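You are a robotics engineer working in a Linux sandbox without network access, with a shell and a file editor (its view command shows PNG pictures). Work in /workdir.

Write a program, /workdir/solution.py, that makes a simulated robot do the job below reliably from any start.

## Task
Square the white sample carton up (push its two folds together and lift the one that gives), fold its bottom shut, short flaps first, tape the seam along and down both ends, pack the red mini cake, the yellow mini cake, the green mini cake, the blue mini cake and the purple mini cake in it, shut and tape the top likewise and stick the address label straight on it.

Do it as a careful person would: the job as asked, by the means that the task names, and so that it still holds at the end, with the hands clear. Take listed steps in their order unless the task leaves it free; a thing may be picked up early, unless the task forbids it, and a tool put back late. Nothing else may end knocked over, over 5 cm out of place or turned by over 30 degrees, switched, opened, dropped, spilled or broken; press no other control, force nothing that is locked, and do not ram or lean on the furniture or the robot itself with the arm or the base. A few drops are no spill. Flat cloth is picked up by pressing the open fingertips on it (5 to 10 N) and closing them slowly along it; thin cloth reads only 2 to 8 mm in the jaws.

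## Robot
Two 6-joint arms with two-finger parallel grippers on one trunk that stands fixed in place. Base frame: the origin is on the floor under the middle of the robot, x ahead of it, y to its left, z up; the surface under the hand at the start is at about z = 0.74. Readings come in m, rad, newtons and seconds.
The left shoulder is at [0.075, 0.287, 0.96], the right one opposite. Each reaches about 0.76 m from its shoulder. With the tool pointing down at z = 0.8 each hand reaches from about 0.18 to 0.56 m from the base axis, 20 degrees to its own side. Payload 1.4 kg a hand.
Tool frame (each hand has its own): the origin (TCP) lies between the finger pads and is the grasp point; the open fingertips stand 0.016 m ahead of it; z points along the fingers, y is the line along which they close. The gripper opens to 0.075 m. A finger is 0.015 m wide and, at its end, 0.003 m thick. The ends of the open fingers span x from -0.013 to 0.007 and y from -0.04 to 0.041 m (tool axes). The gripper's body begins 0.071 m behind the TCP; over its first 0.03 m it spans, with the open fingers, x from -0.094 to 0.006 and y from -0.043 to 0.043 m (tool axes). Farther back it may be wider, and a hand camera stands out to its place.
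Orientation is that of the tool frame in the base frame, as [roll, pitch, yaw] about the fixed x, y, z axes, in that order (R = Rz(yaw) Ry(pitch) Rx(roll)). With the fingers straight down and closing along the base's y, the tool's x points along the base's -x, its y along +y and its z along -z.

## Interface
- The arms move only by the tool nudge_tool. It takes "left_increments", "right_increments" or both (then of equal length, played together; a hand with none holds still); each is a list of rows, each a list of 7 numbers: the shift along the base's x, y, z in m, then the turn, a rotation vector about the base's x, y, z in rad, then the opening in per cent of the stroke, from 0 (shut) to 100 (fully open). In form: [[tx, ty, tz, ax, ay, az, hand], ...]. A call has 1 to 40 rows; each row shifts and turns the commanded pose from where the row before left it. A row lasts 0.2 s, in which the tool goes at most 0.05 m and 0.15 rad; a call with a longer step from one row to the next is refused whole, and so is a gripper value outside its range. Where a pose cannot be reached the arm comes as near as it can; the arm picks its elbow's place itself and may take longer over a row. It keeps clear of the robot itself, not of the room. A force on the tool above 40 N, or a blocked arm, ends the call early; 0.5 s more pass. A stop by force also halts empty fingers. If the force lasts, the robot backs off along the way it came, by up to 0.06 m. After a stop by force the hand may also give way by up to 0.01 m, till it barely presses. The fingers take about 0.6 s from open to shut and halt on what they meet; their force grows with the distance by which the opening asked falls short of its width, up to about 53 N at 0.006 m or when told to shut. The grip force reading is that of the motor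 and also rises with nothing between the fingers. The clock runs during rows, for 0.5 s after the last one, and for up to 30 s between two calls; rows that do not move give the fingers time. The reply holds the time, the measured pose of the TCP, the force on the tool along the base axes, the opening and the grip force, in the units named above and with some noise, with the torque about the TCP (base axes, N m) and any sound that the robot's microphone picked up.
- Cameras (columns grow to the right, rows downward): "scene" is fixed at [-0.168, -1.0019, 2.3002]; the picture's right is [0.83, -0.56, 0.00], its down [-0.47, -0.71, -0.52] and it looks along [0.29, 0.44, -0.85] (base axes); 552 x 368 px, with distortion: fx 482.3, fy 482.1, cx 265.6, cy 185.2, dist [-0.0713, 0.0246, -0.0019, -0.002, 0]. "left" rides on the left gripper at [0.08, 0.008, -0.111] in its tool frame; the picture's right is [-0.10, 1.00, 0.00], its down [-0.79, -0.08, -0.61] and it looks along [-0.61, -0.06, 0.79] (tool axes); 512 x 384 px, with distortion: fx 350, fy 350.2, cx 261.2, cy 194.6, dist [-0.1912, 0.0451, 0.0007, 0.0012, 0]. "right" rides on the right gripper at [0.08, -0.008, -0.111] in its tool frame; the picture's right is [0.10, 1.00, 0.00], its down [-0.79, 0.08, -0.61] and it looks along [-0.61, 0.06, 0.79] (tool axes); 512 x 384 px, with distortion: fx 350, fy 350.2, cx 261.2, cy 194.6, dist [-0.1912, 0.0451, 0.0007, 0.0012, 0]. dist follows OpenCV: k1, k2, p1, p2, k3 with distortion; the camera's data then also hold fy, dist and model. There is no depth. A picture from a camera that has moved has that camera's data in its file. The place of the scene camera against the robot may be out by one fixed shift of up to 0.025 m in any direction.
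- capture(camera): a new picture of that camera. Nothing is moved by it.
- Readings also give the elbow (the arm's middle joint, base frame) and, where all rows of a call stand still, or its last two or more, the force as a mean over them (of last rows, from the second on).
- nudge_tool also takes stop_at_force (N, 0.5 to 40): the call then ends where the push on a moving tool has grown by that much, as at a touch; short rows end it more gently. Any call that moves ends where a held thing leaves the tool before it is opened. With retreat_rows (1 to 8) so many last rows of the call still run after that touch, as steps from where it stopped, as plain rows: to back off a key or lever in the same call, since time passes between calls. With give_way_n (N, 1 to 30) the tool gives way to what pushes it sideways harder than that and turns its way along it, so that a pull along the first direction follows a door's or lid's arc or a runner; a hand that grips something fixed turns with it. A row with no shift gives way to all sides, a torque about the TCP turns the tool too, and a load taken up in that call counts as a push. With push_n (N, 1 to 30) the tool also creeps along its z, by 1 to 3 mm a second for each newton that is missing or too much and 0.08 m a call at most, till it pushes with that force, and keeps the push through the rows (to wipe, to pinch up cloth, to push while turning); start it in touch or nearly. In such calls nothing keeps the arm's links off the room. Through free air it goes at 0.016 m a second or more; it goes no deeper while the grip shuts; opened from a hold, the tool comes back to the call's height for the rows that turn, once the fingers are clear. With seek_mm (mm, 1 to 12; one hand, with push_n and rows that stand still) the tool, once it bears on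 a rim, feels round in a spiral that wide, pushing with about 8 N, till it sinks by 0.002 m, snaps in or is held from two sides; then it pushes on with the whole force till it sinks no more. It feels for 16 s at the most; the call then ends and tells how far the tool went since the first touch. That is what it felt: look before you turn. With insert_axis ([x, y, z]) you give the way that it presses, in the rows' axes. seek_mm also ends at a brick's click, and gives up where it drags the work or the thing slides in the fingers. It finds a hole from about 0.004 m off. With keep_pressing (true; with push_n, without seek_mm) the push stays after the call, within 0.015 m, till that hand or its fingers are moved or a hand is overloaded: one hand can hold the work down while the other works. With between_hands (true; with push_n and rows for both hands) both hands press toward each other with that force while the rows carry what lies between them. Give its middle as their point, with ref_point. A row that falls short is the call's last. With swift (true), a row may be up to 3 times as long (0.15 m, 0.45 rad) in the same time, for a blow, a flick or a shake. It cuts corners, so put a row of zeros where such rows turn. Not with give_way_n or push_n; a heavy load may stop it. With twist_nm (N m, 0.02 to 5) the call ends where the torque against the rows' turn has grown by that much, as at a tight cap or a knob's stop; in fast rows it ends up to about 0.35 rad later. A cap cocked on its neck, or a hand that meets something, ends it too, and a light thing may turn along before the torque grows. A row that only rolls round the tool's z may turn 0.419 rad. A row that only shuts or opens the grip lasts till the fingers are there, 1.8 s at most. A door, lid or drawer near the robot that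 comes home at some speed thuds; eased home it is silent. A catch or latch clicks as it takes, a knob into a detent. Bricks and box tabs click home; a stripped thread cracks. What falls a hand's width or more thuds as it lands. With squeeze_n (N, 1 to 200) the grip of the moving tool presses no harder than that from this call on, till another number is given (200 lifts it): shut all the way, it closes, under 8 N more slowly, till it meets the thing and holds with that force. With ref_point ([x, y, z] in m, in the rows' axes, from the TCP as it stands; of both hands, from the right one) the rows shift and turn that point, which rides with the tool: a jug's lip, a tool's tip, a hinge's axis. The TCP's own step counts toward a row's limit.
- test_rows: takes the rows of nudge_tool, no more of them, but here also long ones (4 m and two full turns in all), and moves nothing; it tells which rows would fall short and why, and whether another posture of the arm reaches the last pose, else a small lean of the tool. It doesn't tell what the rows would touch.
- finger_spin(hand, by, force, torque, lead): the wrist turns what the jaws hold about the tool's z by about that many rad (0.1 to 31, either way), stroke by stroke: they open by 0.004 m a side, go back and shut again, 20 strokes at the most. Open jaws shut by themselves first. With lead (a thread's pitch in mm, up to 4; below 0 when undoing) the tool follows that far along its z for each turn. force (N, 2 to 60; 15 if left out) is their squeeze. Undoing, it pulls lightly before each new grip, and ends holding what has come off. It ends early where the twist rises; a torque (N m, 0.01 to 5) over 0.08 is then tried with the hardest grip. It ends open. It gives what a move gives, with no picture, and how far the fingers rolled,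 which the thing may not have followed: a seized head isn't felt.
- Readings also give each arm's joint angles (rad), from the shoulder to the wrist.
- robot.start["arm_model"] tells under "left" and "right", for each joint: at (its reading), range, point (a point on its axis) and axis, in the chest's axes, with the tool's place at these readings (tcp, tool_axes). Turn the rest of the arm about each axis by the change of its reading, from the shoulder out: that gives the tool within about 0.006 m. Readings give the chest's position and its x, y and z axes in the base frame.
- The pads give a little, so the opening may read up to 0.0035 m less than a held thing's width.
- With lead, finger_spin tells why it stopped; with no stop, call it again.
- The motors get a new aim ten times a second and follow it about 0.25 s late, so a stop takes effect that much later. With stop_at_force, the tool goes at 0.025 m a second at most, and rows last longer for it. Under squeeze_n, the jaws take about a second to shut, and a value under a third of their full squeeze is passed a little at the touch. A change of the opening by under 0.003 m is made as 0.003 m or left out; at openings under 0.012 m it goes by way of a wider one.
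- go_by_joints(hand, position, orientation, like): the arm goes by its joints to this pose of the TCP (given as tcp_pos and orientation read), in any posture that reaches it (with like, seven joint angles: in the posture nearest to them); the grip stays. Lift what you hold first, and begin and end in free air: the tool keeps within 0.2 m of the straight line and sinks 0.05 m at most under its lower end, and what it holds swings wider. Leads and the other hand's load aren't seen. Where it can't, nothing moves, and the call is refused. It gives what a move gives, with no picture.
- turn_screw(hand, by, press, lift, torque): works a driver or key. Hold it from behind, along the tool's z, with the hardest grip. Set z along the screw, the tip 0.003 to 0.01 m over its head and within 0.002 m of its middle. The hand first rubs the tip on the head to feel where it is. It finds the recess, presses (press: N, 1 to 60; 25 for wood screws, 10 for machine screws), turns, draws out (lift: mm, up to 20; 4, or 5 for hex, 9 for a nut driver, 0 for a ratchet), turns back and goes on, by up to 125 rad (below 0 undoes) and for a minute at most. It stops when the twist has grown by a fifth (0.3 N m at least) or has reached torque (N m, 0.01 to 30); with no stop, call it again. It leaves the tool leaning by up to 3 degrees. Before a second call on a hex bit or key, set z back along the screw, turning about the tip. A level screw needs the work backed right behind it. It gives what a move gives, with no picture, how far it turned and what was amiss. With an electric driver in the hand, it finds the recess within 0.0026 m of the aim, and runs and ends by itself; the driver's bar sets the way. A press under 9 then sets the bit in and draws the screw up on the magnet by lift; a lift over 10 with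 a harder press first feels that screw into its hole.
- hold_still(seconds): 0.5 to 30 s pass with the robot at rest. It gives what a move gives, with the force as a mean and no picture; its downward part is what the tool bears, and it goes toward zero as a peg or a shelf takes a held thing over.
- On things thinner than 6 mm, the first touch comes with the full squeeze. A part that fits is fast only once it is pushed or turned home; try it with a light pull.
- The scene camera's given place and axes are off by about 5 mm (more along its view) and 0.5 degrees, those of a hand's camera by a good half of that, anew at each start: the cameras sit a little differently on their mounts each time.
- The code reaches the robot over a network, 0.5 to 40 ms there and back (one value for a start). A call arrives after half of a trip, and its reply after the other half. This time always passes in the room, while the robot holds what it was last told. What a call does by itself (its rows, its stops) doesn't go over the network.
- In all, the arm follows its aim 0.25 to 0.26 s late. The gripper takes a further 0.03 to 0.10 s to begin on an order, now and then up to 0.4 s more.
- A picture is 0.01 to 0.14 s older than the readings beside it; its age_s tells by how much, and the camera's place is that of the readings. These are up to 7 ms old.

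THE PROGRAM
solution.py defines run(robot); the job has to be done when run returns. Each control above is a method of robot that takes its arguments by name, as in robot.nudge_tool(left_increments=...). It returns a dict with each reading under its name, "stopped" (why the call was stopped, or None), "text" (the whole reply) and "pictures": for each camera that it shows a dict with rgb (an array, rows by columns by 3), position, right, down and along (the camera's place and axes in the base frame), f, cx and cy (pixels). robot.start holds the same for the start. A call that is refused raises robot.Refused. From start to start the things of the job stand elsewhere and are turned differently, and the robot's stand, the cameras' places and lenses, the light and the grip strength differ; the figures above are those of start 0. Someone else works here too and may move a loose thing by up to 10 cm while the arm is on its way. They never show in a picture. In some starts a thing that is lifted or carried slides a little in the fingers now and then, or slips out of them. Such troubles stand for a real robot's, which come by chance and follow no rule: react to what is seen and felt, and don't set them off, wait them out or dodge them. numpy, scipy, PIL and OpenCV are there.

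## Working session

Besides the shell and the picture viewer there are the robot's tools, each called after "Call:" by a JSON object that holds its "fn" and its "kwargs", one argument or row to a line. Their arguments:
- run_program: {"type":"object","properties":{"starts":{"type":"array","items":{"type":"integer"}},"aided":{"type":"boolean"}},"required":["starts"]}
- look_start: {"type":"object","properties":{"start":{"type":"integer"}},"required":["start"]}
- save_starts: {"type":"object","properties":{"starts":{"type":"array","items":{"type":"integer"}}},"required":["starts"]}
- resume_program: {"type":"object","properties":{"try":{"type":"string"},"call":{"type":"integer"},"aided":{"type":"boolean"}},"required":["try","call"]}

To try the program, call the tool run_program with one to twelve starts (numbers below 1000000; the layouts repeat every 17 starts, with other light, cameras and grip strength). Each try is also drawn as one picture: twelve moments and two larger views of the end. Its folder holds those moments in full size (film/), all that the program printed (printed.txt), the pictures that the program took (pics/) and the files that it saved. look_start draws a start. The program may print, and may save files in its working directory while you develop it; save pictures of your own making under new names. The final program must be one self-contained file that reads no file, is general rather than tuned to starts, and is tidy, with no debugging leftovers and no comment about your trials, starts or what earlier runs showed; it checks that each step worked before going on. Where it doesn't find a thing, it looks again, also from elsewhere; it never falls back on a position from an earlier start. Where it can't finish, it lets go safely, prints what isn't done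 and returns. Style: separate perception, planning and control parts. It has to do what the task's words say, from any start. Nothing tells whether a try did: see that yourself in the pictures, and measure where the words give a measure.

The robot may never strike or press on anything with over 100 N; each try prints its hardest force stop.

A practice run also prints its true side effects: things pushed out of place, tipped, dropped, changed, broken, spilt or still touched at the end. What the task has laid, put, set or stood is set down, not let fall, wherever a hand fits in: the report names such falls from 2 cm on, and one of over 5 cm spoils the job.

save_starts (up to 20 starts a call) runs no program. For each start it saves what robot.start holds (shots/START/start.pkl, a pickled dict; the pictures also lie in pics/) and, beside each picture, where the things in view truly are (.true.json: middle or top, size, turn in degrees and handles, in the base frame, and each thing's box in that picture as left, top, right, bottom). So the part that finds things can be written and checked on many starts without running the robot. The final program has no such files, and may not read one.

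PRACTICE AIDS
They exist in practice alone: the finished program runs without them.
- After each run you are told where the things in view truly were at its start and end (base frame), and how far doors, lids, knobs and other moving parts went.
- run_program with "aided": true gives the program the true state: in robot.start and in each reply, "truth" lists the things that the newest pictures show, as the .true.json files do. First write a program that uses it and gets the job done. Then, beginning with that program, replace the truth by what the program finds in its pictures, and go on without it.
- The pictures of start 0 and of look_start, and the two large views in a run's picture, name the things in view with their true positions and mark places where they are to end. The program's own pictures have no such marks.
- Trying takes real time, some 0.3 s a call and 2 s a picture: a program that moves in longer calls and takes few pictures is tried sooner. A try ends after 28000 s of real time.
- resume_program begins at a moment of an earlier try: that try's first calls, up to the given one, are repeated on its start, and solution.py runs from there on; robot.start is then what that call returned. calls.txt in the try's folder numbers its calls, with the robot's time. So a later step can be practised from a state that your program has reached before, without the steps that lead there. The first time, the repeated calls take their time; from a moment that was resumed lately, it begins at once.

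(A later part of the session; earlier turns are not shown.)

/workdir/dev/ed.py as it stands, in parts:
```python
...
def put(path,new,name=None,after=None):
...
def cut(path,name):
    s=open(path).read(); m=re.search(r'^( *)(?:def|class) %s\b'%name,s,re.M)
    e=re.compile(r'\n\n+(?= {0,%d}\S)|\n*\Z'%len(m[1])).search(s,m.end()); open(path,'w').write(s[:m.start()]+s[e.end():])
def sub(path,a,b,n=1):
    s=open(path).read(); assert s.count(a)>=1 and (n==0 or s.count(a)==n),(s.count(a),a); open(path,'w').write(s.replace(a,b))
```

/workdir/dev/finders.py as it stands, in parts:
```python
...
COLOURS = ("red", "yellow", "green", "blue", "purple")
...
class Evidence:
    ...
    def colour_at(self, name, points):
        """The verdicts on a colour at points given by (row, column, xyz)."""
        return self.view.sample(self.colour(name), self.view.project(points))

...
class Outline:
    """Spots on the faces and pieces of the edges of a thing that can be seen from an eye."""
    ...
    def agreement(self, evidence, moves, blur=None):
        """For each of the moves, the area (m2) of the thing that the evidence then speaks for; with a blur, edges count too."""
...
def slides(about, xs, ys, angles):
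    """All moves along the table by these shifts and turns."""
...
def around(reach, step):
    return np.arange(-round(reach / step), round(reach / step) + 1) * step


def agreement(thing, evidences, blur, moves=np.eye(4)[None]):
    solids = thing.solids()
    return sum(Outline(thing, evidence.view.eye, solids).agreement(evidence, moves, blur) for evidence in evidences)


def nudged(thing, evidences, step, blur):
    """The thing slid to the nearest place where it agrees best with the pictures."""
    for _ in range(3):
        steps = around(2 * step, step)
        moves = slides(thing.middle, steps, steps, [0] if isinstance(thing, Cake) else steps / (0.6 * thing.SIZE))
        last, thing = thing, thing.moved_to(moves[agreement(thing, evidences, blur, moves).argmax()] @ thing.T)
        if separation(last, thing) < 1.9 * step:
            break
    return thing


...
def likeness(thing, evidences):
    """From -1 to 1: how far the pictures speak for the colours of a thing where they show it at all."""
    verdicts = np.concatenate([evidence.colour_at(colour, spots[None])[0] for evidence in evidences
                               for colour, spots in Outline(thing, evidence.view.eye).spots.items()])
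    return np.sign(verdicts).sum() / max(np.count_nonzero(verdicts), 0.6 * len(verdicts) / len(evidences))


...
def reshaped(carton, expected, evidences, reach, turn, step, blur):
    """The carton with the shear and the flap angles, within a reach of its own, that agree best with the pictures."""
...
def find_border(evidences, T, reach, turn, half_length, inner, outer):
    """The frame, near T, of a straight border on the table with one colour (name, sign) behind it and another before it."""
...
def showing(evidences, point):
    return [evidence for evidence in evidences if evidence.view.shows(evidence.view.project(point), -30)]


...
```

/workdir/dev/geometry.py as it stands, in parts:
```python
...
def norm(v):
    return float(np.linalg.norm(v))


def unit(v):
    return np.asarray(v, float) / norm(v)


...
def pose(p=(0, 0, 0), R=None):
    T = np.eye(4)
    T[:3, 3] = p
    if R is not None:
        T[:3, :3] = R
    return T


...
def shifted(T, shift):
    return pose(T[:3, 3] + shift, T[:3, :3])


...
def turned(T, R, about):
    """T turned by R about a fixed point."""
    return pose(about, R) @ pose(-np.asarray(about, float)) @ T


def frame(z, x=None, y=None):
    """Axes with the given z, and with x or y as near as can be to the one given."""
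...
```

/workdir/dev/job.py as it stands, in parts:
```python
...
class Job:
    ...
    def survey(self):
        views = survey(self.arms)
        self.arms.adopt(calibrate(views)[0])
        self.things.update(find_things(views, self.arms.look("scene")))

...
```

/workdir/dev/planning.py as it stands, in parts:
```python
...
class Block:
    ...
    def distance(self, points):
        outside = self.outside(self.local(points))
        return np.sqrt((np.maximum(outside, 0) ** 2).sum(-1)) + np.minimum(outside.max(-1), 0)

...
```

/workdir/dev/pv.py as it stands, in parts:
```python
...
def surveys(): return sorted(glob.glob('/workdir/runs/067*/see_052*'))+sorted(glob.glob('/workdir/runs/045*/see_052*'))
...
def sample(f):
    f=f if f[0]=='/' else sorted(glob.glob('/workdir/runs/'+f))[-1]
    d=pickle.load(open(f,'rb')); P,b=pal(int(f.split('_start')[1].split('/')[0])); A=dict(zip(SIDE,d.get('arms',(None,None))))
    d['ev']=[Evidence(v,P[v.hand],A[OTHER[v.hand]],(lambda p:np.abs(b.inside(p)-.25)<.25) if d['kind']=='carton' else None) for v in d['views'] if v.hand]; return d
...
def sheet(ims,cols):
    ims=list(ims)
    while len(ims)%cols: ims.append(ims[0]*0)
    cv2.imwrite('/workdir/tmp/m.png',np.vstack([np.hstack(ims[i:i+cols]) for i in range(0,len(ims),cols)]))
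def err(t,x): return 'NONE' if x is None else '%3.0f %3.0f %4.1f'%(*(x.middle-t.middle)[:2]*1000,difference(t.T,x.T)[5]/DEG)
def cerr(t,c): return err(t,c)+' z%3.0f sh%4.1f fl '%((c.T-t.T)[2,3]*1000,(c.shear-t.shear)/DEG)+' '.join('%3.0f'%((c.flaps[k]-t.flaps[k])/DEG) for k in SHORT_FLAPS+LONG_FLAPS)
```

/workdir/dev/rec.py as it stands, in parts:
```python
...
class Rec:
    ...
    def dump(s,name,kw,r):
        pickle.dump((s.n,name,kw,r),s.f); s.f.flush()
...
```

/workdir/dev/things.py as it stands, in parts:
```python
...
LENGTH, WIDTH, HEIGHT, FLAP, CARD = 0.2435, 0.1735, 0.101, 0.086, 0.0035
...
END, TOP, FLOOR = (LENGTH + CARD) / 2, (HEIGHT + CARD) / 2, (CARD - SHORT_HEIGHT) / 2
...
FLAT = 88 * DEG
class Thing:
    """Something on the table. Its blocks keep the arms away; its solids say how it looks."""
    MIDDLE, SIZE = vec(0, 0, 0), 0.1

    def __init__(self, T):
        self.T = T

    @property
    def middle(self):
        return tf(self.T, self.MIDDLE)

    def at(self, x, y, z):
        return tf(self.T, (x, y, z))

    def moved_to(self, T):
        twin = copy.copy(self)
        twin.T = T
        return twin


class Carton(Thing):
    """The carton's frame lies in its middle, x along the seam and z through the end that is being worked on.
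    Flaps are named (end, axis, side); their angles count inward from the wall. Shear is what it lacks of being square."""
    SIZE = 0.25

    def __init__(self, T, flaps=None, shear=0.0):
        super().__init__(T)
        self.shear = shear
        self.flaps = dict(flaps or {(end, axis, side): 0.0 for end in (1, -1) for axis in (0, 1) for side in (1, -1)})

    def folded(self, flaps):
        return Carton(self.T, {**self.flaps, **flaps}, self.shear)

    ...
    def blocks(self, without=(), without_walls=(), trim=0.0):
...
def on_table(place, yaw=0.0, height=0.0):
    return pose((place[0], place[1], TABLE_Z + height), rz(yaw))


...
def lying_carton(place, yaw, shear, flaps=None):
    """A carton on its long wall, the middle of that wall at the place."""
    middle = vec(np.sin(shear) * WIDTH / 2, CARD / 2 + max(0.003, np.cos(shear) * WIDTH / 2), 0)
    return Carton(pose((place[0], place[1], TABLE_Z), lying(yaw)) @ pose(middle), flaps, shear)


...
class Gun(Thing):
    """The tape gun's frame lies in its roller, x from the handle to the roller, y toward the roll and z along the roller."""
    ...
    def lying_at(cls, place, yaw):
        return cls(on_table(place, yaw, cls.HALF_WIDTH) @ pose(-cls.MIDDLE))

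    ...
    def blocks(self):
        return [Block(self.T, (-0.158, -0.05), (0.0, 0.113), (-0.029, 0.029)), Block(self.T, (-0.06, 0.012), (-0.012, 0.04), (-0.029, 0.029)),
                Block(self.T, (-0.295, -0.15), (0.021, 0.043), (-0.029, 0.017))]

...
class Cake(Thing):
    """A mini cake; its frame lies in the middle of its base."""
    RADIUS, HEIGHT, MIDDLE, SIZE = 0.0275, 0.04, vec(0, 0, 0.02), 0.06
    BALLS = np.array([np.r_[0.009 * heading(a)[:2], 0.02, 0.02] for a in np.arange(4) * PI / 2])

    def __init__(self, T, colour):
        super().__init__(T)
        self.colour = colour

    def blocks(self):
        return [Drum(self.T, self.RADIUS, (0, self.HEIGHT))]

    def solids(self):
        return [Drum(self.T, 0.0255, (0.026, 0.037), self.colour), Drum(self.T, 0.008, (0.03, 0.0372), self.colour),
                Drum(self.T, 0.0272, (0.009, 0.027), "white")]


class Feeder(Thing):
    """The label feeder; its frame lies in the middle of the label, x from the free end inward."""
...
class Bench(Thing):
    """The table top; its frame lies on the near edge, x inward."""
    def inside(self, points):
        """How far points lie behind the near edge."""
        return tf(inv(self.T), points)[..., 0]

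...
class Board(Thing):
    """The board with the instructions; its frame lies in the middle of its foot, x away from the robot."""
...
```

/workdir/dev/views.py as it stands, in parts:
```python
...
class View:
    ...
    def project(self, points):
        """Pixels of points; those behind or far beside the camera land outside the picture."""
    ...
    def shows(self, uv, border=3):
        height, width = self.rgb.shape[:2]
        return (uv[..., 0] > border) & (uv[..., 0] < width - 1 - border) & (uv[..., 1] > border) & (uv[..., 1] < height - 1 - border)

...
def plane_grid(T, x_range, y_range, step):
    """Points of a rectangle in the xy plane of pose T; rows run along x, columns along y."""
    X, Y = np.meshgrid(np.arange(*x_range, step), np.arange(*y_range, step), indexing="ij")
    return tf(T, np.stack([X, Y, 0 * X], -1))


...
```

```bash
cd /workdir/dev && grep -n "^def \|^class \|^    def \|^[A-Z_, ]* = " geometry.py views.py | cut -c1-150; sed -n 1,75p views.py
```

```text
geometry.py:17:PI = np.pi
geometry.py:18:DEG = PI / 180
geometry.py:19:EX, EY, EZ = np.eye(3)
geometry.py:20:TABLE_Z = 0.74
geometry.py:21:SIDE = {"left": 1, "right": -1}
geometry.py:22:OTHER = {"left": "right", "right": "left"}
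geometry.py:25:class Failure(Exception):
geometry.py:29:def vec(*values):
geometry.py:33:def norm(v):
geometry.py:37:def unit(v):
geometry.py:41:def wrap(angle, period=2 * PI):
geometry.py:45:def heading(angle):
geometry.py:49:def azimuth(v):
geometry.py:53:def rx(a):
geometry.py:58:def ry(a):
geometry.py:63:def rz(a):
geometry.py:68:def expm(v):
geometry.py:72:def logm(R):
geometry.py:76:def cross(a, b):
geometry.py:80:def pose(p=(0, 0, 0), R=None):
geometry.py:81:    T = np.eye(4)
geometry.py:88:def inv(T):
geometry.py:92:def tf(T, points):
geometry.py:96:def shifted(T, shift):
geometry.py:100:def raised(T, height):
geometry.py:104:def drawn_back(T, distance):
geometry.py:109:def turned(T, R, about):
geometry.py:114:def frame(z, x=None, y=None):
geometry.py:123:def placed(R, point, at):
geometry.py:128:def difference(A, B):
geometry.py:133:def moved(T, d):
geometry.py:137:JOINT_LOW = vec(-2.583, -1.535, 0.035, -1.535, 0.035, -2.059)
geometry.py:138:JOINT_HIGH = vec(3.019, 2.059, 3.054, 1.535, 3.106, 2.059)
geometry.py:139:ELBOW_STRAIGHT = np.arctan2(0.06, 0.245)
geometry.py:140:TOOL_AXES = np.array([[0, 0, 1.0], [0, 1, 0], [-1, 0, 0]])
geometry.py:141:WRIST_TO_TCP = vec(0.044, 0, 0.1663)
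geometry.py:142:FINGERS_DOWN = np.diag([-1.0, 1, -1])
geometry.py:145:def arm_base(hand):
geometry.py:149:def chain(hand, q):
geometry.py:152:    R = rz(s * q[0])
geometry.py:155:    R = R @ ry(q[1])
geometry.py:157:    R = R @ ry(q[2] - PI / 2)
geometry.py:159:    R = R @ ry(q[3])
geometry.py:161:    R = R @ rz(-s * (q[4] - PI / 2)) @ rx(s * q[5]) @ TOOL_AXES
geometry.py:166:def forward(hand, q):
geometry.py:170:def inverse(hand, T):
geometry.py:190:def joint_margin(q):
geometry.py:195:class ArmModel:
geometry.py:197:    SPREAD = np.r_[vec(0.4, 0.7, 0.7, 2.5, 2, 2) * DEG, [0.012] * 3, vec(1, 1.5, 0.7) * DEG, [0.003] * 3, [0.3 * DEG] * 3]
geometry.py:198:    FLEX = vec(0, 0.05, 0.02, 0.5, 0.8, 0.5) * DEG
geometry.py:199:    PLAY = vec(0, 0, 0, 0.13, 0.07, 0) * DEG
geometry.py:201:    def __init__(self, hand, errors=None):
geometry.py:209:    def sag(self, q):
geometry.py:220:    def true_pose(self, q, sag=None):
geometry.py:223:    def joints_for(self, T):
geometry.py:228:    def rough_joints(self, poses):
geometry.py:231:    def margin(self, poses):
views.py:7:class View:
views.py:10:    def __init__(self, picture, hand=None, joints=None, model=None):
views.py:21:    def pose_under(self, model):
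views.py:25:    def eye(self):
views.py:28:    def project(self, points):
views.py:40:    def shows(self, uv, border=3):
views.py:44:    def directions(self, uv):
views.py:49:    def rays(self, uv):
views.py:53:    def at_height(self, uv, z):
views.py:57:    def sample(self, image, uv):
views.py:62:    def not_dark(self):
views.py:69:def plane_grid(T, x_range, y_range, step):
views.py:71:    X, Y = np.meshgrid(np.arange(*x_range, step), np.arange(*y_range, step), indexing="ij")
views.py:75:def table_features(view):
views.py:83:    def smooth(sigma):
views.py:100:def match_features(a, b):
views.py:117:def feature_tracks(views):
views.py:143:def skew(v):
views.py:148:def summed(index, values, size):
views.py:154:def calibrate(views, tracks=None):
views.py:161:    def models_of(errors):
views.py:164:    def cameras(errors):
views.py:168:    def tool_offsets(errors):
views.py:181:        T = np.array([moved(A, d) for A, d in zip(ideal, play.reshape(n, 6))])[seen_in]
views.py:189:        J = np.concatenate([-by_point, by_point @ skew(ray), by_point, residual[:, :, None]], 2)
views.py:191:        N = J.transpose(0, 2, 1) @ J / (0.8 ** 2 * (1 + (misfit / max(0.6, 20 * 0.6 ** step)) ** 2))[:, None, None]
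views.py:197:        V = np.linalg.inv(per_point[:, :, 6:9] + 100 * np.eye(3))
views.py:198:        W = summed((seen_in, point), N[:, :6, 6:9], (n, m)).transpose(0, 2, 1, 3).reshape(6 * n, m, 3)
views.py:199:        Y = np.einsum("anj,njk->ank", W, V).reshape(6 * n, -1)
views.py:200:        A = -Y @ W.reshape(6 * n, -1).T
from geometry import *


# =====================================================================================
# Perception: pictures and self-calibration
# =====================================================================================
class View:
    """A picture together with the place of its camera."""

    def __init__(self, picture, hand=None, joints=None, model=None):
        self.rgb = picture["rgb"]
        self.K = np.array([[picture["f"], 0, picture["cx"]], [0, picture.get("fy", picture["f"]), picture["cy"]], [0, 0, 1]])
        self.dist = np.array(picture.get("dist", np.zeros(5)), float)
        self.hand, self.joints = hand, joints
        self.T = pose(picture["position"], frame(picture["along"], x=picture["right"]))
        if hand:
            self.in_tool = inv(forward(hand, joints)) @ self.T
            self.sag = model.sag(joints)
            self.T = self.pose_under(model)

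    def pose_under(self, model):
        return model.true_pose(self.joints, self.sag) @ self.in_tool @ model.mount

    @property
    def eye(self):
        return self.T[:3, 3]

    def project(self, points):
        """Pixels of points; those behind or far beside the camera land outside the picture."""
        c = tf(inv(self.T), points)
        depth = np.maximum(c[..., 2], 1e-6)
        x, y = c[..., 0] / depth, c[..., 1] / depth
        r2 = x * x + y * y
        k1, k2, p1, p2, _ = self.dist
        k = 1 + k1 * r2 + k2 * r2 * r2
        uv = np.stack([self.K[0, 0] * (x * k + 2 * p1 * x * y + p2 * (r2 + 2 * x * x)) + self.K[0, 2],
                       self.K[1, 1] * (y * k + p1 * (r2 + 2 * y * y) + 2 * p2 * x * y) + self.K[1, 2]], -1)
        return np.where((r2 > 2)[..., None], -1000.0, uv)

    def shows(self, uv, border=3):
        height, width = self.rgb.shape[:2]
        return (uv[..., 0] > border) & (uv[..., 0] < width - 1 - border) & (uv[..., 1] > border) & (uv[..., 1] < height - 1 - border)

    def directions(self, uv):
        """Undistorted image-plane coordinates of pixels."""
        return cv2.undistortPointsIter(np.asarray(uv, float).reshape(-1, 1, 2), self.K, self.dist, None, None,
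                                       (3, 20, 1e-6)).reshape(-1, 2)

    def rays(self, uv):
        xy = self.directions(uv)
        return np.c_[xy, np.ones(len(xy))] @ self.T[:3, :3].T

    def at_height(self, uv, z):
        rays = self.rays(uv)
        return self.eye + rays * ((z - self.eye[2]) / rays[:, 2])[:, None]

    def sample(self, image, uv):
        """Image values at pixels given as an array of shape (rows, columns, 2)."""
        uv = uv.astype(np.float32)
        return cv2.remap(image, uv[..., 0], uv[..., 1], cv2.INTER_LINEAR)

    def not_dark(self):
        """Pixels well clear of the black gripper and of the picture's border."""
        value = cv2.blur(self.rgb.max(2), (3, 3))
        mask = np.pad((value > 0.45 * np.percentile(value, 80))[1:-1, 1:-1], 1)
        return cv2.erode(mask.astype(np.uint8), np.ones((9, 9), np.uint8))


def plane_grid(T, x_range, y_range, step):
    """Points of a rectangle in the xy plane of pose T; rows run along x, columns along y."""
    X, Y = np.meshgrid(np.arange(*x_range, step), np.arange(*y_range, step), indexing="ij")
    return tf(T, np.stack([X, Y, 0 * X], -1))


def table_features(view):
```

```bash
cd /workdir/dev && cat ed.py && cat /tmp/p3.py | head -30; ls /workdir/runs/064_start3 | grep -E "see_|ck_"; ls /workdir/runs/06[26]_start3 | grep -E "see_" | tr '\n' ' '; ls /workdir/runs/045*/see_052* /workdir/runs/006*/survey.pkl; cat rec.py | head -40
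```

```text
"""dev helper: replace whole functions/methods by name"""
import re
def put(path,new,name=None,after=None):
    s=open(path).read(); new=new.strip('\n')+'\n'
    ind=re.match(r' *',new)[0]; own=re.search(r'(?:def|class) (\w+)',new)[1]
    def span(n):
        m=re.search(r'^%s(?:def|class) %s\b'%(ind,n),s,re.M); assert m,n
        e=re.compile(r'\n\n+(?= {0,%d}\S)|\n*\Z'%len(ind)).search(s,m.end()); return m.start(),e.start()+1
    if after: a=b=span(after)[1]; new=('\n' if ind else '\n\n')+new
    else: a,b=span(name or own)
    open(path,'w').write(s[:a]+new+s[b:])
def cut(path,name):
    s=open(path).read(); m=re.search(r'^( *)(?:def|class) %s\b'%name,s,re.M)
    e=re.compile(r'\n\n+(?= {0,%d}\S)|\n*\Z'%len(m[1])).search(s,m.end()); open(path,'w').write(s[:m.start()]+s[e.end():])
def sub(path,a,b,n=1):
    s=open(path).read(); assert s.count(a)>=1 and (n==0 or s.count(a)==n),(s.count(a),a); open(path,'w').write(s.replace(a,b))
from pv import *
for f in surveys():
    d=sample(f); ev=d['ev']; t=d['true']; t0=time.time(); s=f.split('/')[-2][9:]
    fu=find_furniture(ev); b=fu['bench']; s+=' edge %.3f %3.0f board %s %3.0f'%(b.T[0,3],azimuth(b.T[:3,0])/DEG,tf(inv(b.T),fu['board'].T[:3,3])[:2],azimuth(fu['board'].T[:3,0])/DEG); T=[time.time()-t0]
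    for k,th,reach,turn in (('carton',lying_carton((.43,-.22),-PI/2,FLAT),.25,80*DEG),('gun',Gun.lying_at((.5,-.6),0),.3,PI),('feeder',Feeder(on_table((.55,.08),0,.075)),.3,PI)):
        t0=time.time(); x=find_anywhere(th,ev,reach,turn); T.append(time.time()-t0); s+=' |'+err(t[k],x)+(' %.2f'%likeness(x,showing(ev,x.middle)) if x else '')
    t0=time.time()
    for k in COLOURS:
        x=find_anywhere(Cake(on_table((.48,.05)),k),ev,.4,0); s+=' |'+(err(t[k],x)[:7]+' %.1f'%likeness(x,showing(ev,x.middle)) if x else 'NONE')
    print(s,np.round(T+[time.time()-t0],1),flush=True)
ck_616_t_long.pkl
ck_666_t_tape.pkl
ck_699_label.pkl
ck_712_home.pkl
see_596_carton.pkl
see_609_carton.pkl
see_616_carton.pkl
see_619_gun.pkl
see_666_carton.pkl
see_670_feeder.pkl
see_699_carton.pkl
see_702_gun.pkl
see_342_carton.pkl see_356_carton.pkl see_368_carton.pkl see_382_carton.pkl see_386_cake.pkl see_405_cake.pkl see_422_cake.pkl see_441_cake.pkl see_458_cake.pkl see_475_cake.pkl see_494_cake.pkl see_527_carton.pkl see_545_carton.pkl see_577_carton.pkl see_596_carton.pkl see_603_carton.pkl see_606_gun.pkl see_619_gun.pkl see_670_carton.pkl /workdir/runs/006_start10/survey.pkl
/workdir/runs/006_start11/survey.pkl
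/workdir/runs/006_start15/survey.pkl
/workdir/runs/006_start3/survey.pkl
/workdir/runs/045_start15/see_052_things.pkl
/workdir/runs/045_start3/see_052_things.pkl
import pickle, numpy as np, os
class Rec:
    """dev wrapper: records all calls"""
    def __init__(s,robot):
        s.r=robot; s.start=robot.start; s.Refused=robot.Refused; s.n=0
        s.f=open('rec.pkl','wb'); s.dump('start',{},robot.start)
    def dump(s,name,kw,r):
        pickle.dump((s.n,name,kw,r),s.f); s.f.flush()
    def __getattr__(s,name):
        def f(**kw):
            s.n+=1
            r=getattr(s.r,name)(**kw); s.dump(name,kw,r); return r
        return f
def rundir(run):
    import glob
    run=str(run); a,_,b=run.partition('_')
    return sorted(glob.glob(f'/workdir/runs/{int(a):03d}_'+(f'start{b}' if b else '*')))[0]
def load(run):
    out=[]
    with open(rundir(run)+'/rec.pkl','rb') as f:
        while True:
            try: out.append(pickle.load(f))
            except (EOFError,pickle.UnpicklingError): break
    return out
```

```bash
cd /workdir/dev && export OMP_NUM_THREADS=1 OPENBLAS_NUM_THREADS=1 && cat > /tmp/a.py <<'E'
from pv import *
ims=[]
for f in ('064*/see_670*','064*/see_699*','066*/see_670*','062*/see_527*','062*/see_386*','062*/see_606*'):
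    d=sample(f); ims+=[e.view.rgb[...,::-1] for e in d['ev']]
sheet(ims,3)
E
./py /tmp/a.py
```

```text
(no output)
```

View /workdir/tmp/m.png

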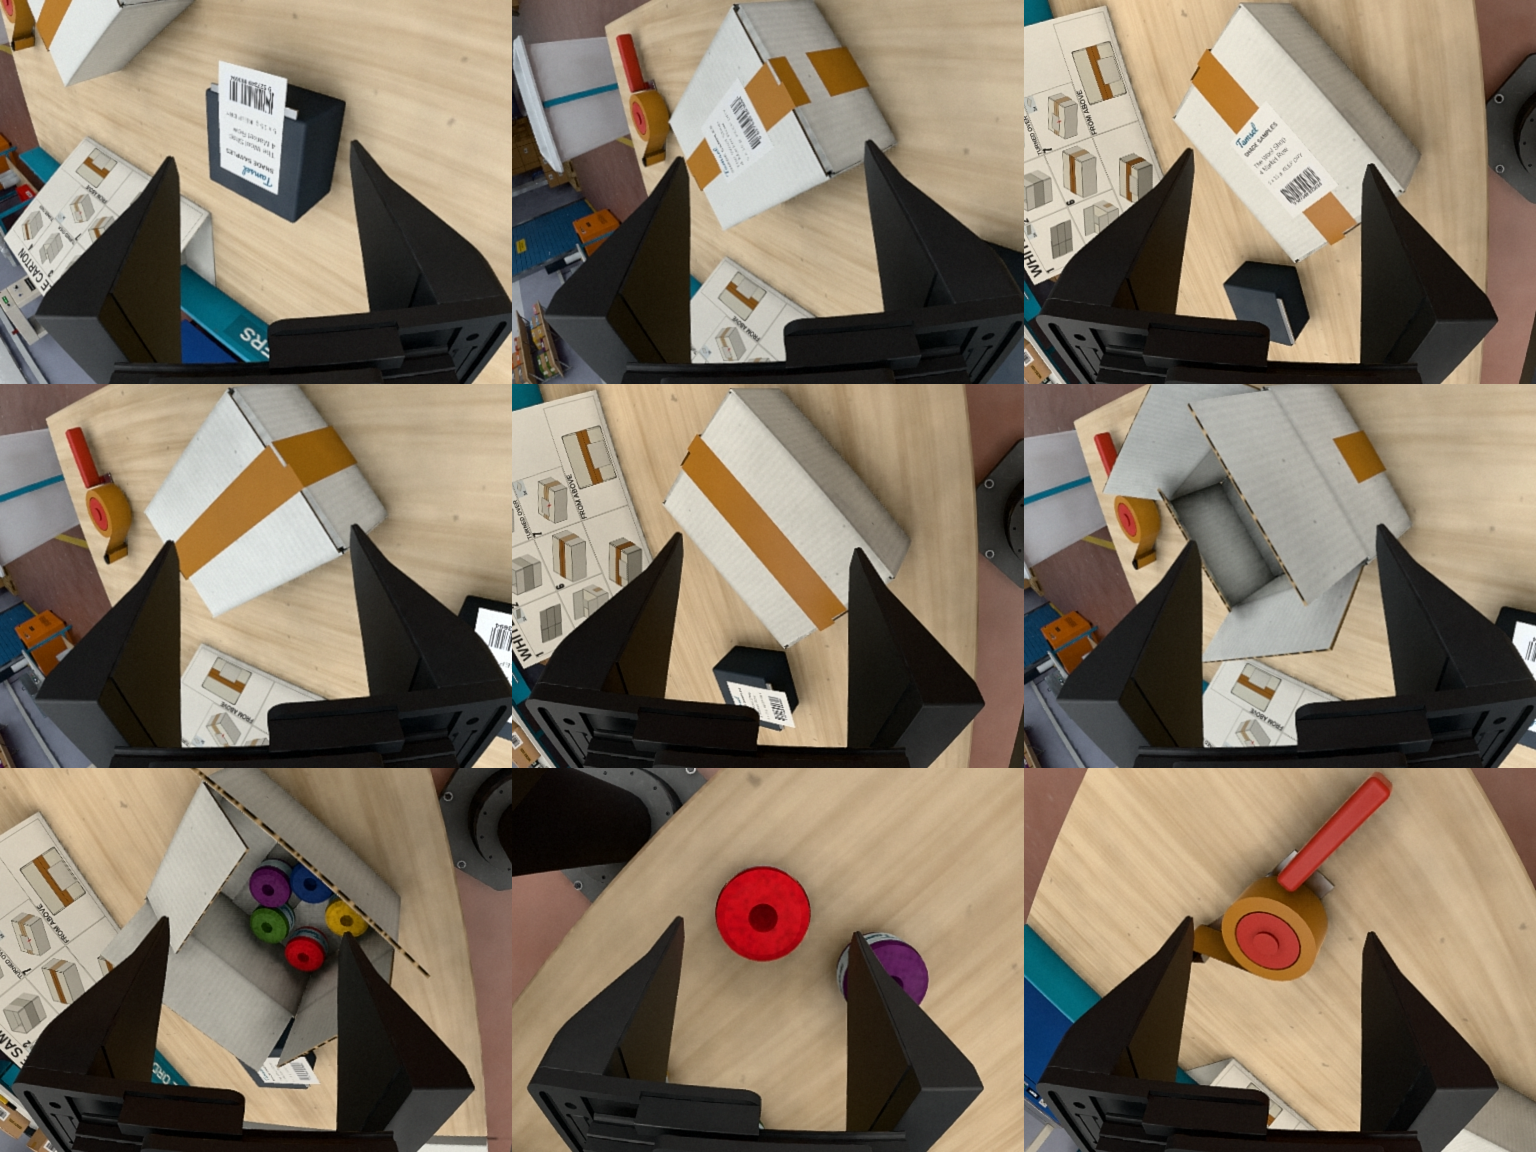

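```bash
cd /workdir/dev && export OMP_NUM_THREADS=1 OPENBLAS_NUM_THREADS=1 && mkdir -p ../old/v1 && cp *.py ../old/v1/ && cat > /tmp/e.py <<'E'
from ed import *
F='finders.py'
put(F,'''
def rough_places(thing, evidences, reach, turn, count, eye=None, free=None):
    """The likeliest distinct places of a thing, by colours alone, within a reach (x, y) and a turn of where it is thought to be."""
    step = 0.008 + 0.04 * thing.SIZE
    moves = slides(thing.middle, around(reach[0], step), around(reach[1], step), around(turn, step / (0.6 * thing.SIZE)))
    if free:
        moves = moves[free((moves @ np.r_[thing.middle, 1])[:, :3])]
    scores = np.zeros(len(moves))
    for evidence in evidences:
        outline = Outline(thing, evidence.view.eye if eye is None else eye, count=18)
        shown = np.flatnonzero(evidence.view.shows(evidence.view.project((moves @ np.r_[thing.middle, 1])[:, :3]), -80))
        for chosen in np.array_split(shown, len(shown) // 2000 + 1) if len(shown) else ():
            scores[chosen] += outline.agreement(evidence, moves[chosen])
    marks, places = np.concatenate([moves @ np.r_[thing.middle + 0.5 * thing.SIZE * side * EX, 1] for side in (-1, 1)], 1), []
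    for _ in range(count):
        places.append(thing.moved_to(moves[scores.argmax()] @ thing.T))
        scores[np.linalg.norm(marks - marks[scores.argmax()], axis=1) < 3 * step] = -9
    return places
''')
put(F,'''
def find(thing, evidences, reach=0.12, turn=35 * DEG):
    """A rigid thing near where it is thought to be, or None."""
    found = rough_places(thing, evidences, (reach, reach), min(turn, thing.TURN), 2)
    for step, blur in ((0.004, 3), (0.001, 1.2)):
        found = [nudged(thing, evidences, step, blur) for thing in found]
    thing = max(found, key=lambda thing: agreement(thing, evidences, 1.2))
    return thing if likeness(thing, evidences) > 0.45 else None
''')
put(F,'''
def find_carton(guesses, evidences):
    """The carton, starting from guesses of its state; the first is the likeliest."""
    results = []
    for guess in guesses:
        found = [nudged(carton, evidences, 0.006, 4) for carton in [guess] + rough_places(guess, evidences, (0.13, 0.13), 35 * DEG, 2)]
        carton = max(found, key=lambda carton: agreement(carton, evidences, 4))
        for reach, turn, step, blur in ((48, 8, 0.004, 3), (32, 4, 0.002, 2), (4, 2, 0.001, 1.3)):
            carton = reshaped(carton, guess, evidences, reach * DEG, turn * DEG, step, blur)
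        results.append(carton)
    return max(results, key=lambda carton: agreement(carton, evidences, 1.3) + 0.005 * (carton is results[0]))
''')
put(F,'''
def find_anywhere(thing, evidences, bench, others):
    """A rigid thing anywhere on the bench beside the other things, from views of the whole table, or None."""
    def free(points):
        return np.all([np.abs(bench.inside(points) - 0.3) < 0.3] + [block.distance(points) > 0 for other in others for block in other.blocks()], 0)

    thing = thing.moved_to(shifted(thing.T, np.r_[vec(0.48, -0.2) - thing.middle[:2], 0]))
    places = rough_places(thing, evidences, (0.32, 0.68), thing.TURN, 3, thing.middle + 2 * EZ, free)
    found = [find(place, showing(evidences, place.middle), 0.02, 10 * DEG) for place in places if showing(evidences, place.middle)]
    return max(filter(None, found), key=lambda thing: agreement(thing, showing(evidences, thing.middle), 1.2), default=None)
''')
put(F,'''
def find_things(evidences):
    """Whatever views of the whole table show of the things as they are laid out for the job."""
    bench = Bench(find_border(evidences, on_table((0.28, -0.2)), (0.2, 0), 16 * DEG, 0.55, ("wood", 1), ("wood", -1)))
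    board = Board(find_border(evidences, bench.T @ pose((0.52, 0, 0)), (0.08, 0.22), 12 * DEG, 0.2, ("white", 1), ("wood", 1)))
    sought = {"gun": Gun.lying_at((0, 0), 0), "carton": lying_carton((0, 0), -PI / 2, FLAT), "feeder": Feeder(on_table((0, 0), 0, Feeder.HEIGHT))}
    things = {"bench": bench, "board": board}
    for name, thing in [*sought.items()] + [(colour, Cake(on_table((0, 0)), colour)) for colour in COLOURS]:
        thing = find_anywhere(thing, evidences, bench, things.values())
        if thing:
            things[name] = thing
    return things
''',after='find_anywhere')
cut(F,'find_furniture')
put(F,'''
def share(colour, evidences, T, x_range, y_range):
    """The share of a rectangle in the xy plane of T that has the colour, in the view from its z side that shows most of that."""
    grid = plane_grid(T, x_range, y_range, 0.003)
    return max([(evidence.colour_at(colour, grid) > 0).mean() for evidence in evidences
                if unit(evidence.view.eye - T[:3, 3]) @ T[:3, 2] > 0.2], default=0)


def holds(carton, colour, evidences):
    """Whether the top of a cake shows inside the open carton."""
    return share(colour, evidences, carton.T @ pose((FLOOR + 0.035) * EZ), (-0.115, 0.115), (-0.08, 0.08)) > 0.008


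def taped_share(carton, evidences, first, last):
    """The share of the seam between two places along it on which tape shows."""
    return share("brown", evidences, carton.T @ pose(TOP * EZ), (first, last), (-0.007, 0.008))


def taped_depth(carton, evidences, side):
    """How far the tape reaches down an end wall."""
    wall = carton.T @ pose((side * END, 0, TOP), frame(side * EX, x=-EZ))
    depths = np.arange(0.015, 0.05, 0.003)
    return next((depth for depth in depths if share("brown", evidences, wall, (depth, depth + 0.001), (-0.05, 0.05)) < 0.25), depths[-1])
''',after='find_things')
sub(F,"[0] if isinstance(thing, Cake) else steps / (0.6 * thing.SIZE))","steps / (0.6 * thing.SIZE) if thing.TURN else [0])")
sub('things.py','MIDDLE, SIZE = vec(0, 0, 0), 0.1','MIDDLE, SIZE, TURN = vec(0, 0, 0), 0.1, PI')
sub('things.py','    SIZE = 0.25\n','    SIZE, TURN = 0.25, 80 * DEG\n')
sub('things.py','RADIUS, HEIGHT, MIDDLE, SIZE = 0.0275, 0.04, vec(0, 0, 0.02), 0.06','RADIUS, HEIGHT, MIDDLE, SIZE, TURN = 0.0275, 0.04, vec(0, 0, 0.02), 0.06, 0')
sub('things.py','''its solids say how it looks."""''','''its solids say how it looks.
    SIZE is its extent about its MIDDLE, and TURN how far it has to be turned either way to look for it."""''')
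E
python /tmp/e.py 2>&1 || ./py /tmp/e.py
cat > /tmp/p3.py <<'E'
from pv import *
for f in surveys()[int(sys.argv[1])::2]:
    d=sample(f); ev=d['ev']; t=d['true']; t0=time.time(); s=f.split('/')[-2][9:]
    th=find_things(ev); pickle.dump(th,open('/workdir/tmp/lay_%d.pkl'%(int(s)%17),'wb'))
    for k in ('carton','gun','feeder')+COLOURS: s+=' |'+err(t[k],th.get(k))[:7 if k in COLOURS else 20]
    print(s,round(time.time()-t0,1),flush=True)
E
(./py /tmp/p3.py 0 > /tmp/o0 2>&1 & ./py /tmp/p3.py 1 > /tmp/o1 2>&1; wait; cat /tmp/o0 /tmp/o1); cat py
```

```text
Traceback (most recent call last):
  File "/tmp/e.py", line 1, in <module>
    from ed import *
ModuleNotFoundError: No module named 'ed'
17 |  4   3  0.5 |  5   8  0.9 | -1   4  0.1 |  1  -1 |  2   2 |  1   4 | -1   2 |  1   2 24.2
19 | -1  -2 -0.3 | -4   1 -0.1 | -2  -1 -0.3 | -1  -2 | -2  -1 | -2   0 | -2  -1 | -1  -0 27.3
22 |  3   2 -0.2 | -0   5  0.4 |  2   1 -0.4 |  4   1 |  2  -0 |  4   2 |  1   1 |  2   3 28.4
24 |  2   3  0.7 |  1   8 -0.2 | -4   3  1.0 | -5   0 | -4   4 | -3   2 | -4   1 | -4  -0 27.6
26 |  2  -0  0.5 |  1   5 -0.1 | -5  -2  0.6 | -4  -3 | -3  -2 | -2  -2 | -3  -3 | -4  -1 25.0
30 | -3  -0 -0.5 | -9   4 -0.6 | -4  -2 -0.1 |  0  -2 | -1  -1 | -2   0 | -2  -1 | -4  -1 27.6
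15 |  1  -1  0.5 | -0   3  0.2 | -3  -1  0.5 | -3  -1 | -1  -1 | -0  -2 | -3  -1 | -3   0 24.5
18 |  3   1  0.3 | -1   4 -0.2 | -1   2 -0.9 |  1   0 |  1   2 |  0   2 |  0   0 | -1   2 27.2
21 | -5  -3 -0.0 | -7   0 -0.0 | -7  -5 -0.9 | -7  -5 | -8  -5 | -5  -4 | -7  -4 | -5  -5 27.7
23 |  1  -2 -0.1 | -1   2  0.8 |  0  -3  0.3 |  1  -2 | -1  -2 |  1  -2 |  2  -1 | -1  -2 27.8
25 |  5   1  0.3 |  4   7  0.4 |  2   1  0.5 |  2  -0 |  0   1 |  3  -0 |  1   1 |  2   1 25.8
29 |  6   5  0.7 |  4   9  0.6 |  2   7  0.2 |  1   4 |  3   4 |  5   5 |  0   5 |  3   6 26.0
31 |  2  -0 -0.0 | -1   1 -0.0 | -1   0 -0.0 | -0   1 |  0  -1 |  0   1 |  0   1 |  0  -0 27.7
3 |  2  -1  0.3 |  2   3  0.7 | -2  -2  0.9 | -2  -3 | -1  -2 | -2  -2 | -3  -1 | -4  -3 27.0
#!/bin/bash
cd /workdir/dev; PYTHONPATH=/workdir/dev:$PYTHONPATH python "$@" 2>&1 | sed "s/np.float64//g; s/np.int64//g"
```

```bash
cd /workdir/dev && export OMP_NUM_THREADS=1 OPENBLAS_NUM_THREADS=1 && cat > /tmp/a.py <<'E'
from pv import *
rnd=np.random.default_rng(0)
for f in sorted(glob.glob('/workdir/runs/0[456]*/see_*_gun.pkl')+glob.glob('/workdir/runs/0[456]*/see_*_cake.pkl')+glob.glob('/workdir/runs/0[456]*/see_*_feeder.pkl'),key=lambda f:f[-8:]):
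    d=sample(f); t=d['true']
    if 'name' in d: t.colour=d['name']
    g=t.moved_to(turned(shifted(t.T,np.r_[rnd.uniform(-.07,.07,2),0]),rz(rnd.uniform(-.4,.4)),t.middle)); t0=time.time()
    x=find(g,d['ev']); print(f[14:17],f.split('/')[-1][4:-4],err(t,x),x and '%.2f'%likeness(x,d['ev']),'%.1f'%(time.time()-t0),end=' ; ')
print()
for f in ('064*/see_616*','064*/see_666*','064*/see_699*','066*/see_670*','056*/see_331*','062*/see_527*','062*/see_545*','062*/see_382*'):
    d=sample(f); ev=d['ev']; t0=time.time(); c=find_carton([d['expected']],ev)
    print(f,cerr(d['true'],c),'%.1f'%(time.time()-t0),'tape %.2f %.2f'%(taped_share(c,ev,-.115,.115),taped_share(c,ev,-.06,.03)),'%.3f %.3f'%(taped_depth(c,ev,-1),taped_depth(c,ev,1)),[ '%.3f'%share(k,ev,c.T@pose((FLOOR+.035)*EZ),(-.115,.115),(-.08,.08)) for k in COLOURS])
E
./py /tmp/a.py
```

```text
044 092_gun   1   1  1.2 0.93 0.1 ; 062 606_gun   3   2  0.5 0.96 0.1 ; 066 619_gun   2   2  0.8 0.91 0.1 ; 064 619_gun   3   2  0.6 0.96 0.1 ; 064 702_gun   3   2  0.7 1.00 0.1 ; 063 337_gun   2   0  0.1 0.95 0.1 ; 045 093_gun   1   0  0.9 1.00 0.0 ; 054 284_gun   3   3  1.1 0.98 0.1 ; 045 073_gun   1   3  0.8 0.83 0.1 ; 056 284_gun   3   2  0.7 0.93 0.1 ; 065 619_gun   3   2  0.5 0.98 0.0 ; 044 056_cake  -0  -1 -8.7 0.89 0.0 ; 044 075_cake   0   2 19.9 0.81 0.0 ; 062 422_cake  -3  -1 -8.2 0.86 0.0 ; 062 441_cake  -2  -1 -5.0 0.85 0.0 ; 062 475_cake  -6  -5  5.6 0.88 0.0 ; 062 458_cake  -2  -1 13.2 0.84 0.0 ; 062 405_cake  -2   2 -20.2 0.86 0.0 ; 062 386_cake  -4  -0 -2.3 0.83 0.0 ; 062 494_cake  -2   0 -20.5 0.82 0.0 ; 045 056_cake  -0  -0 -18.8 0.91 0.0 ; 045 075_cake  -0   2  7.9 0.89 0.0 ; 044 056_cake  -3  -1 -6.2 0.81 0.0 ; 045 056_cake  -4  -0 19.6 0.86 0.0 ; 064 670_feeder  -2  -2 -0.0 0.93 0.1 ; 
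064*/see_616*  -1   0  1.9 z  0 sh 0.0 fl   0   0  -0   0 0.2 tape 0.00 0.00 0.015 0.015 ['0.000', '0.011', '0.000', '0.000', '0.000']
064*/see_666*  -2  -3  0.4 z  0 sh 0.0 fl   0   0   0  -0 0.2 tape 1.00 1.00 0.021 0.015 ['0.000', '0.000', '0.000', '0.000', '0.000']
064*/see_699*  -1  -1  0.3 z -0 sh 0.0 fl   0   0   0   0 0.2 tape 0.48 0.00 0.021 0.015 ['0.000', '0.000', '0.000', '0.000', '0.000']
066*/see_670*  -2  -3 -0.4 z  0 sh 0.0 fl   0   0   0  -0 0.2 tape 1.00 1.00 0.048 0.015 ['0.000', '0.000', '0.000', '0.000', '0.000']
056*/see_331*  -2  -1 -0.0 z  0 sh 0.0 fl   0   0  -0   0 0.3 tape 1.00 1.00 0.048 0.015 ['0.000', '0.000', '0.000', '0.000', '0.000']
062*/see_527*  -2  -2 -0.1 z -0 sh 0.0 fl  -2  -2  -0   2 3.0 tape 0.00 0.00 0.015 0.015 ['0.075', '0.043', '0.066', '0.042', '0.061']
062*/see_545*  -3  -1  0.5 z  0 sh 0.0 fl   0   1  -0   2 3.1 tape 0.00 0.00 0.015 0.015 ['0.073', '0.030', '0.067', '0.030', '0.060']
062*/see_382*  -3  -2  0.5 z  0 sh 0.8 fl   0   2   1  -0 3.7 tape 0.00 0.00 0.015 0.015 ['0.000', '0.000', '0.000', '0.000', '0.000']
```

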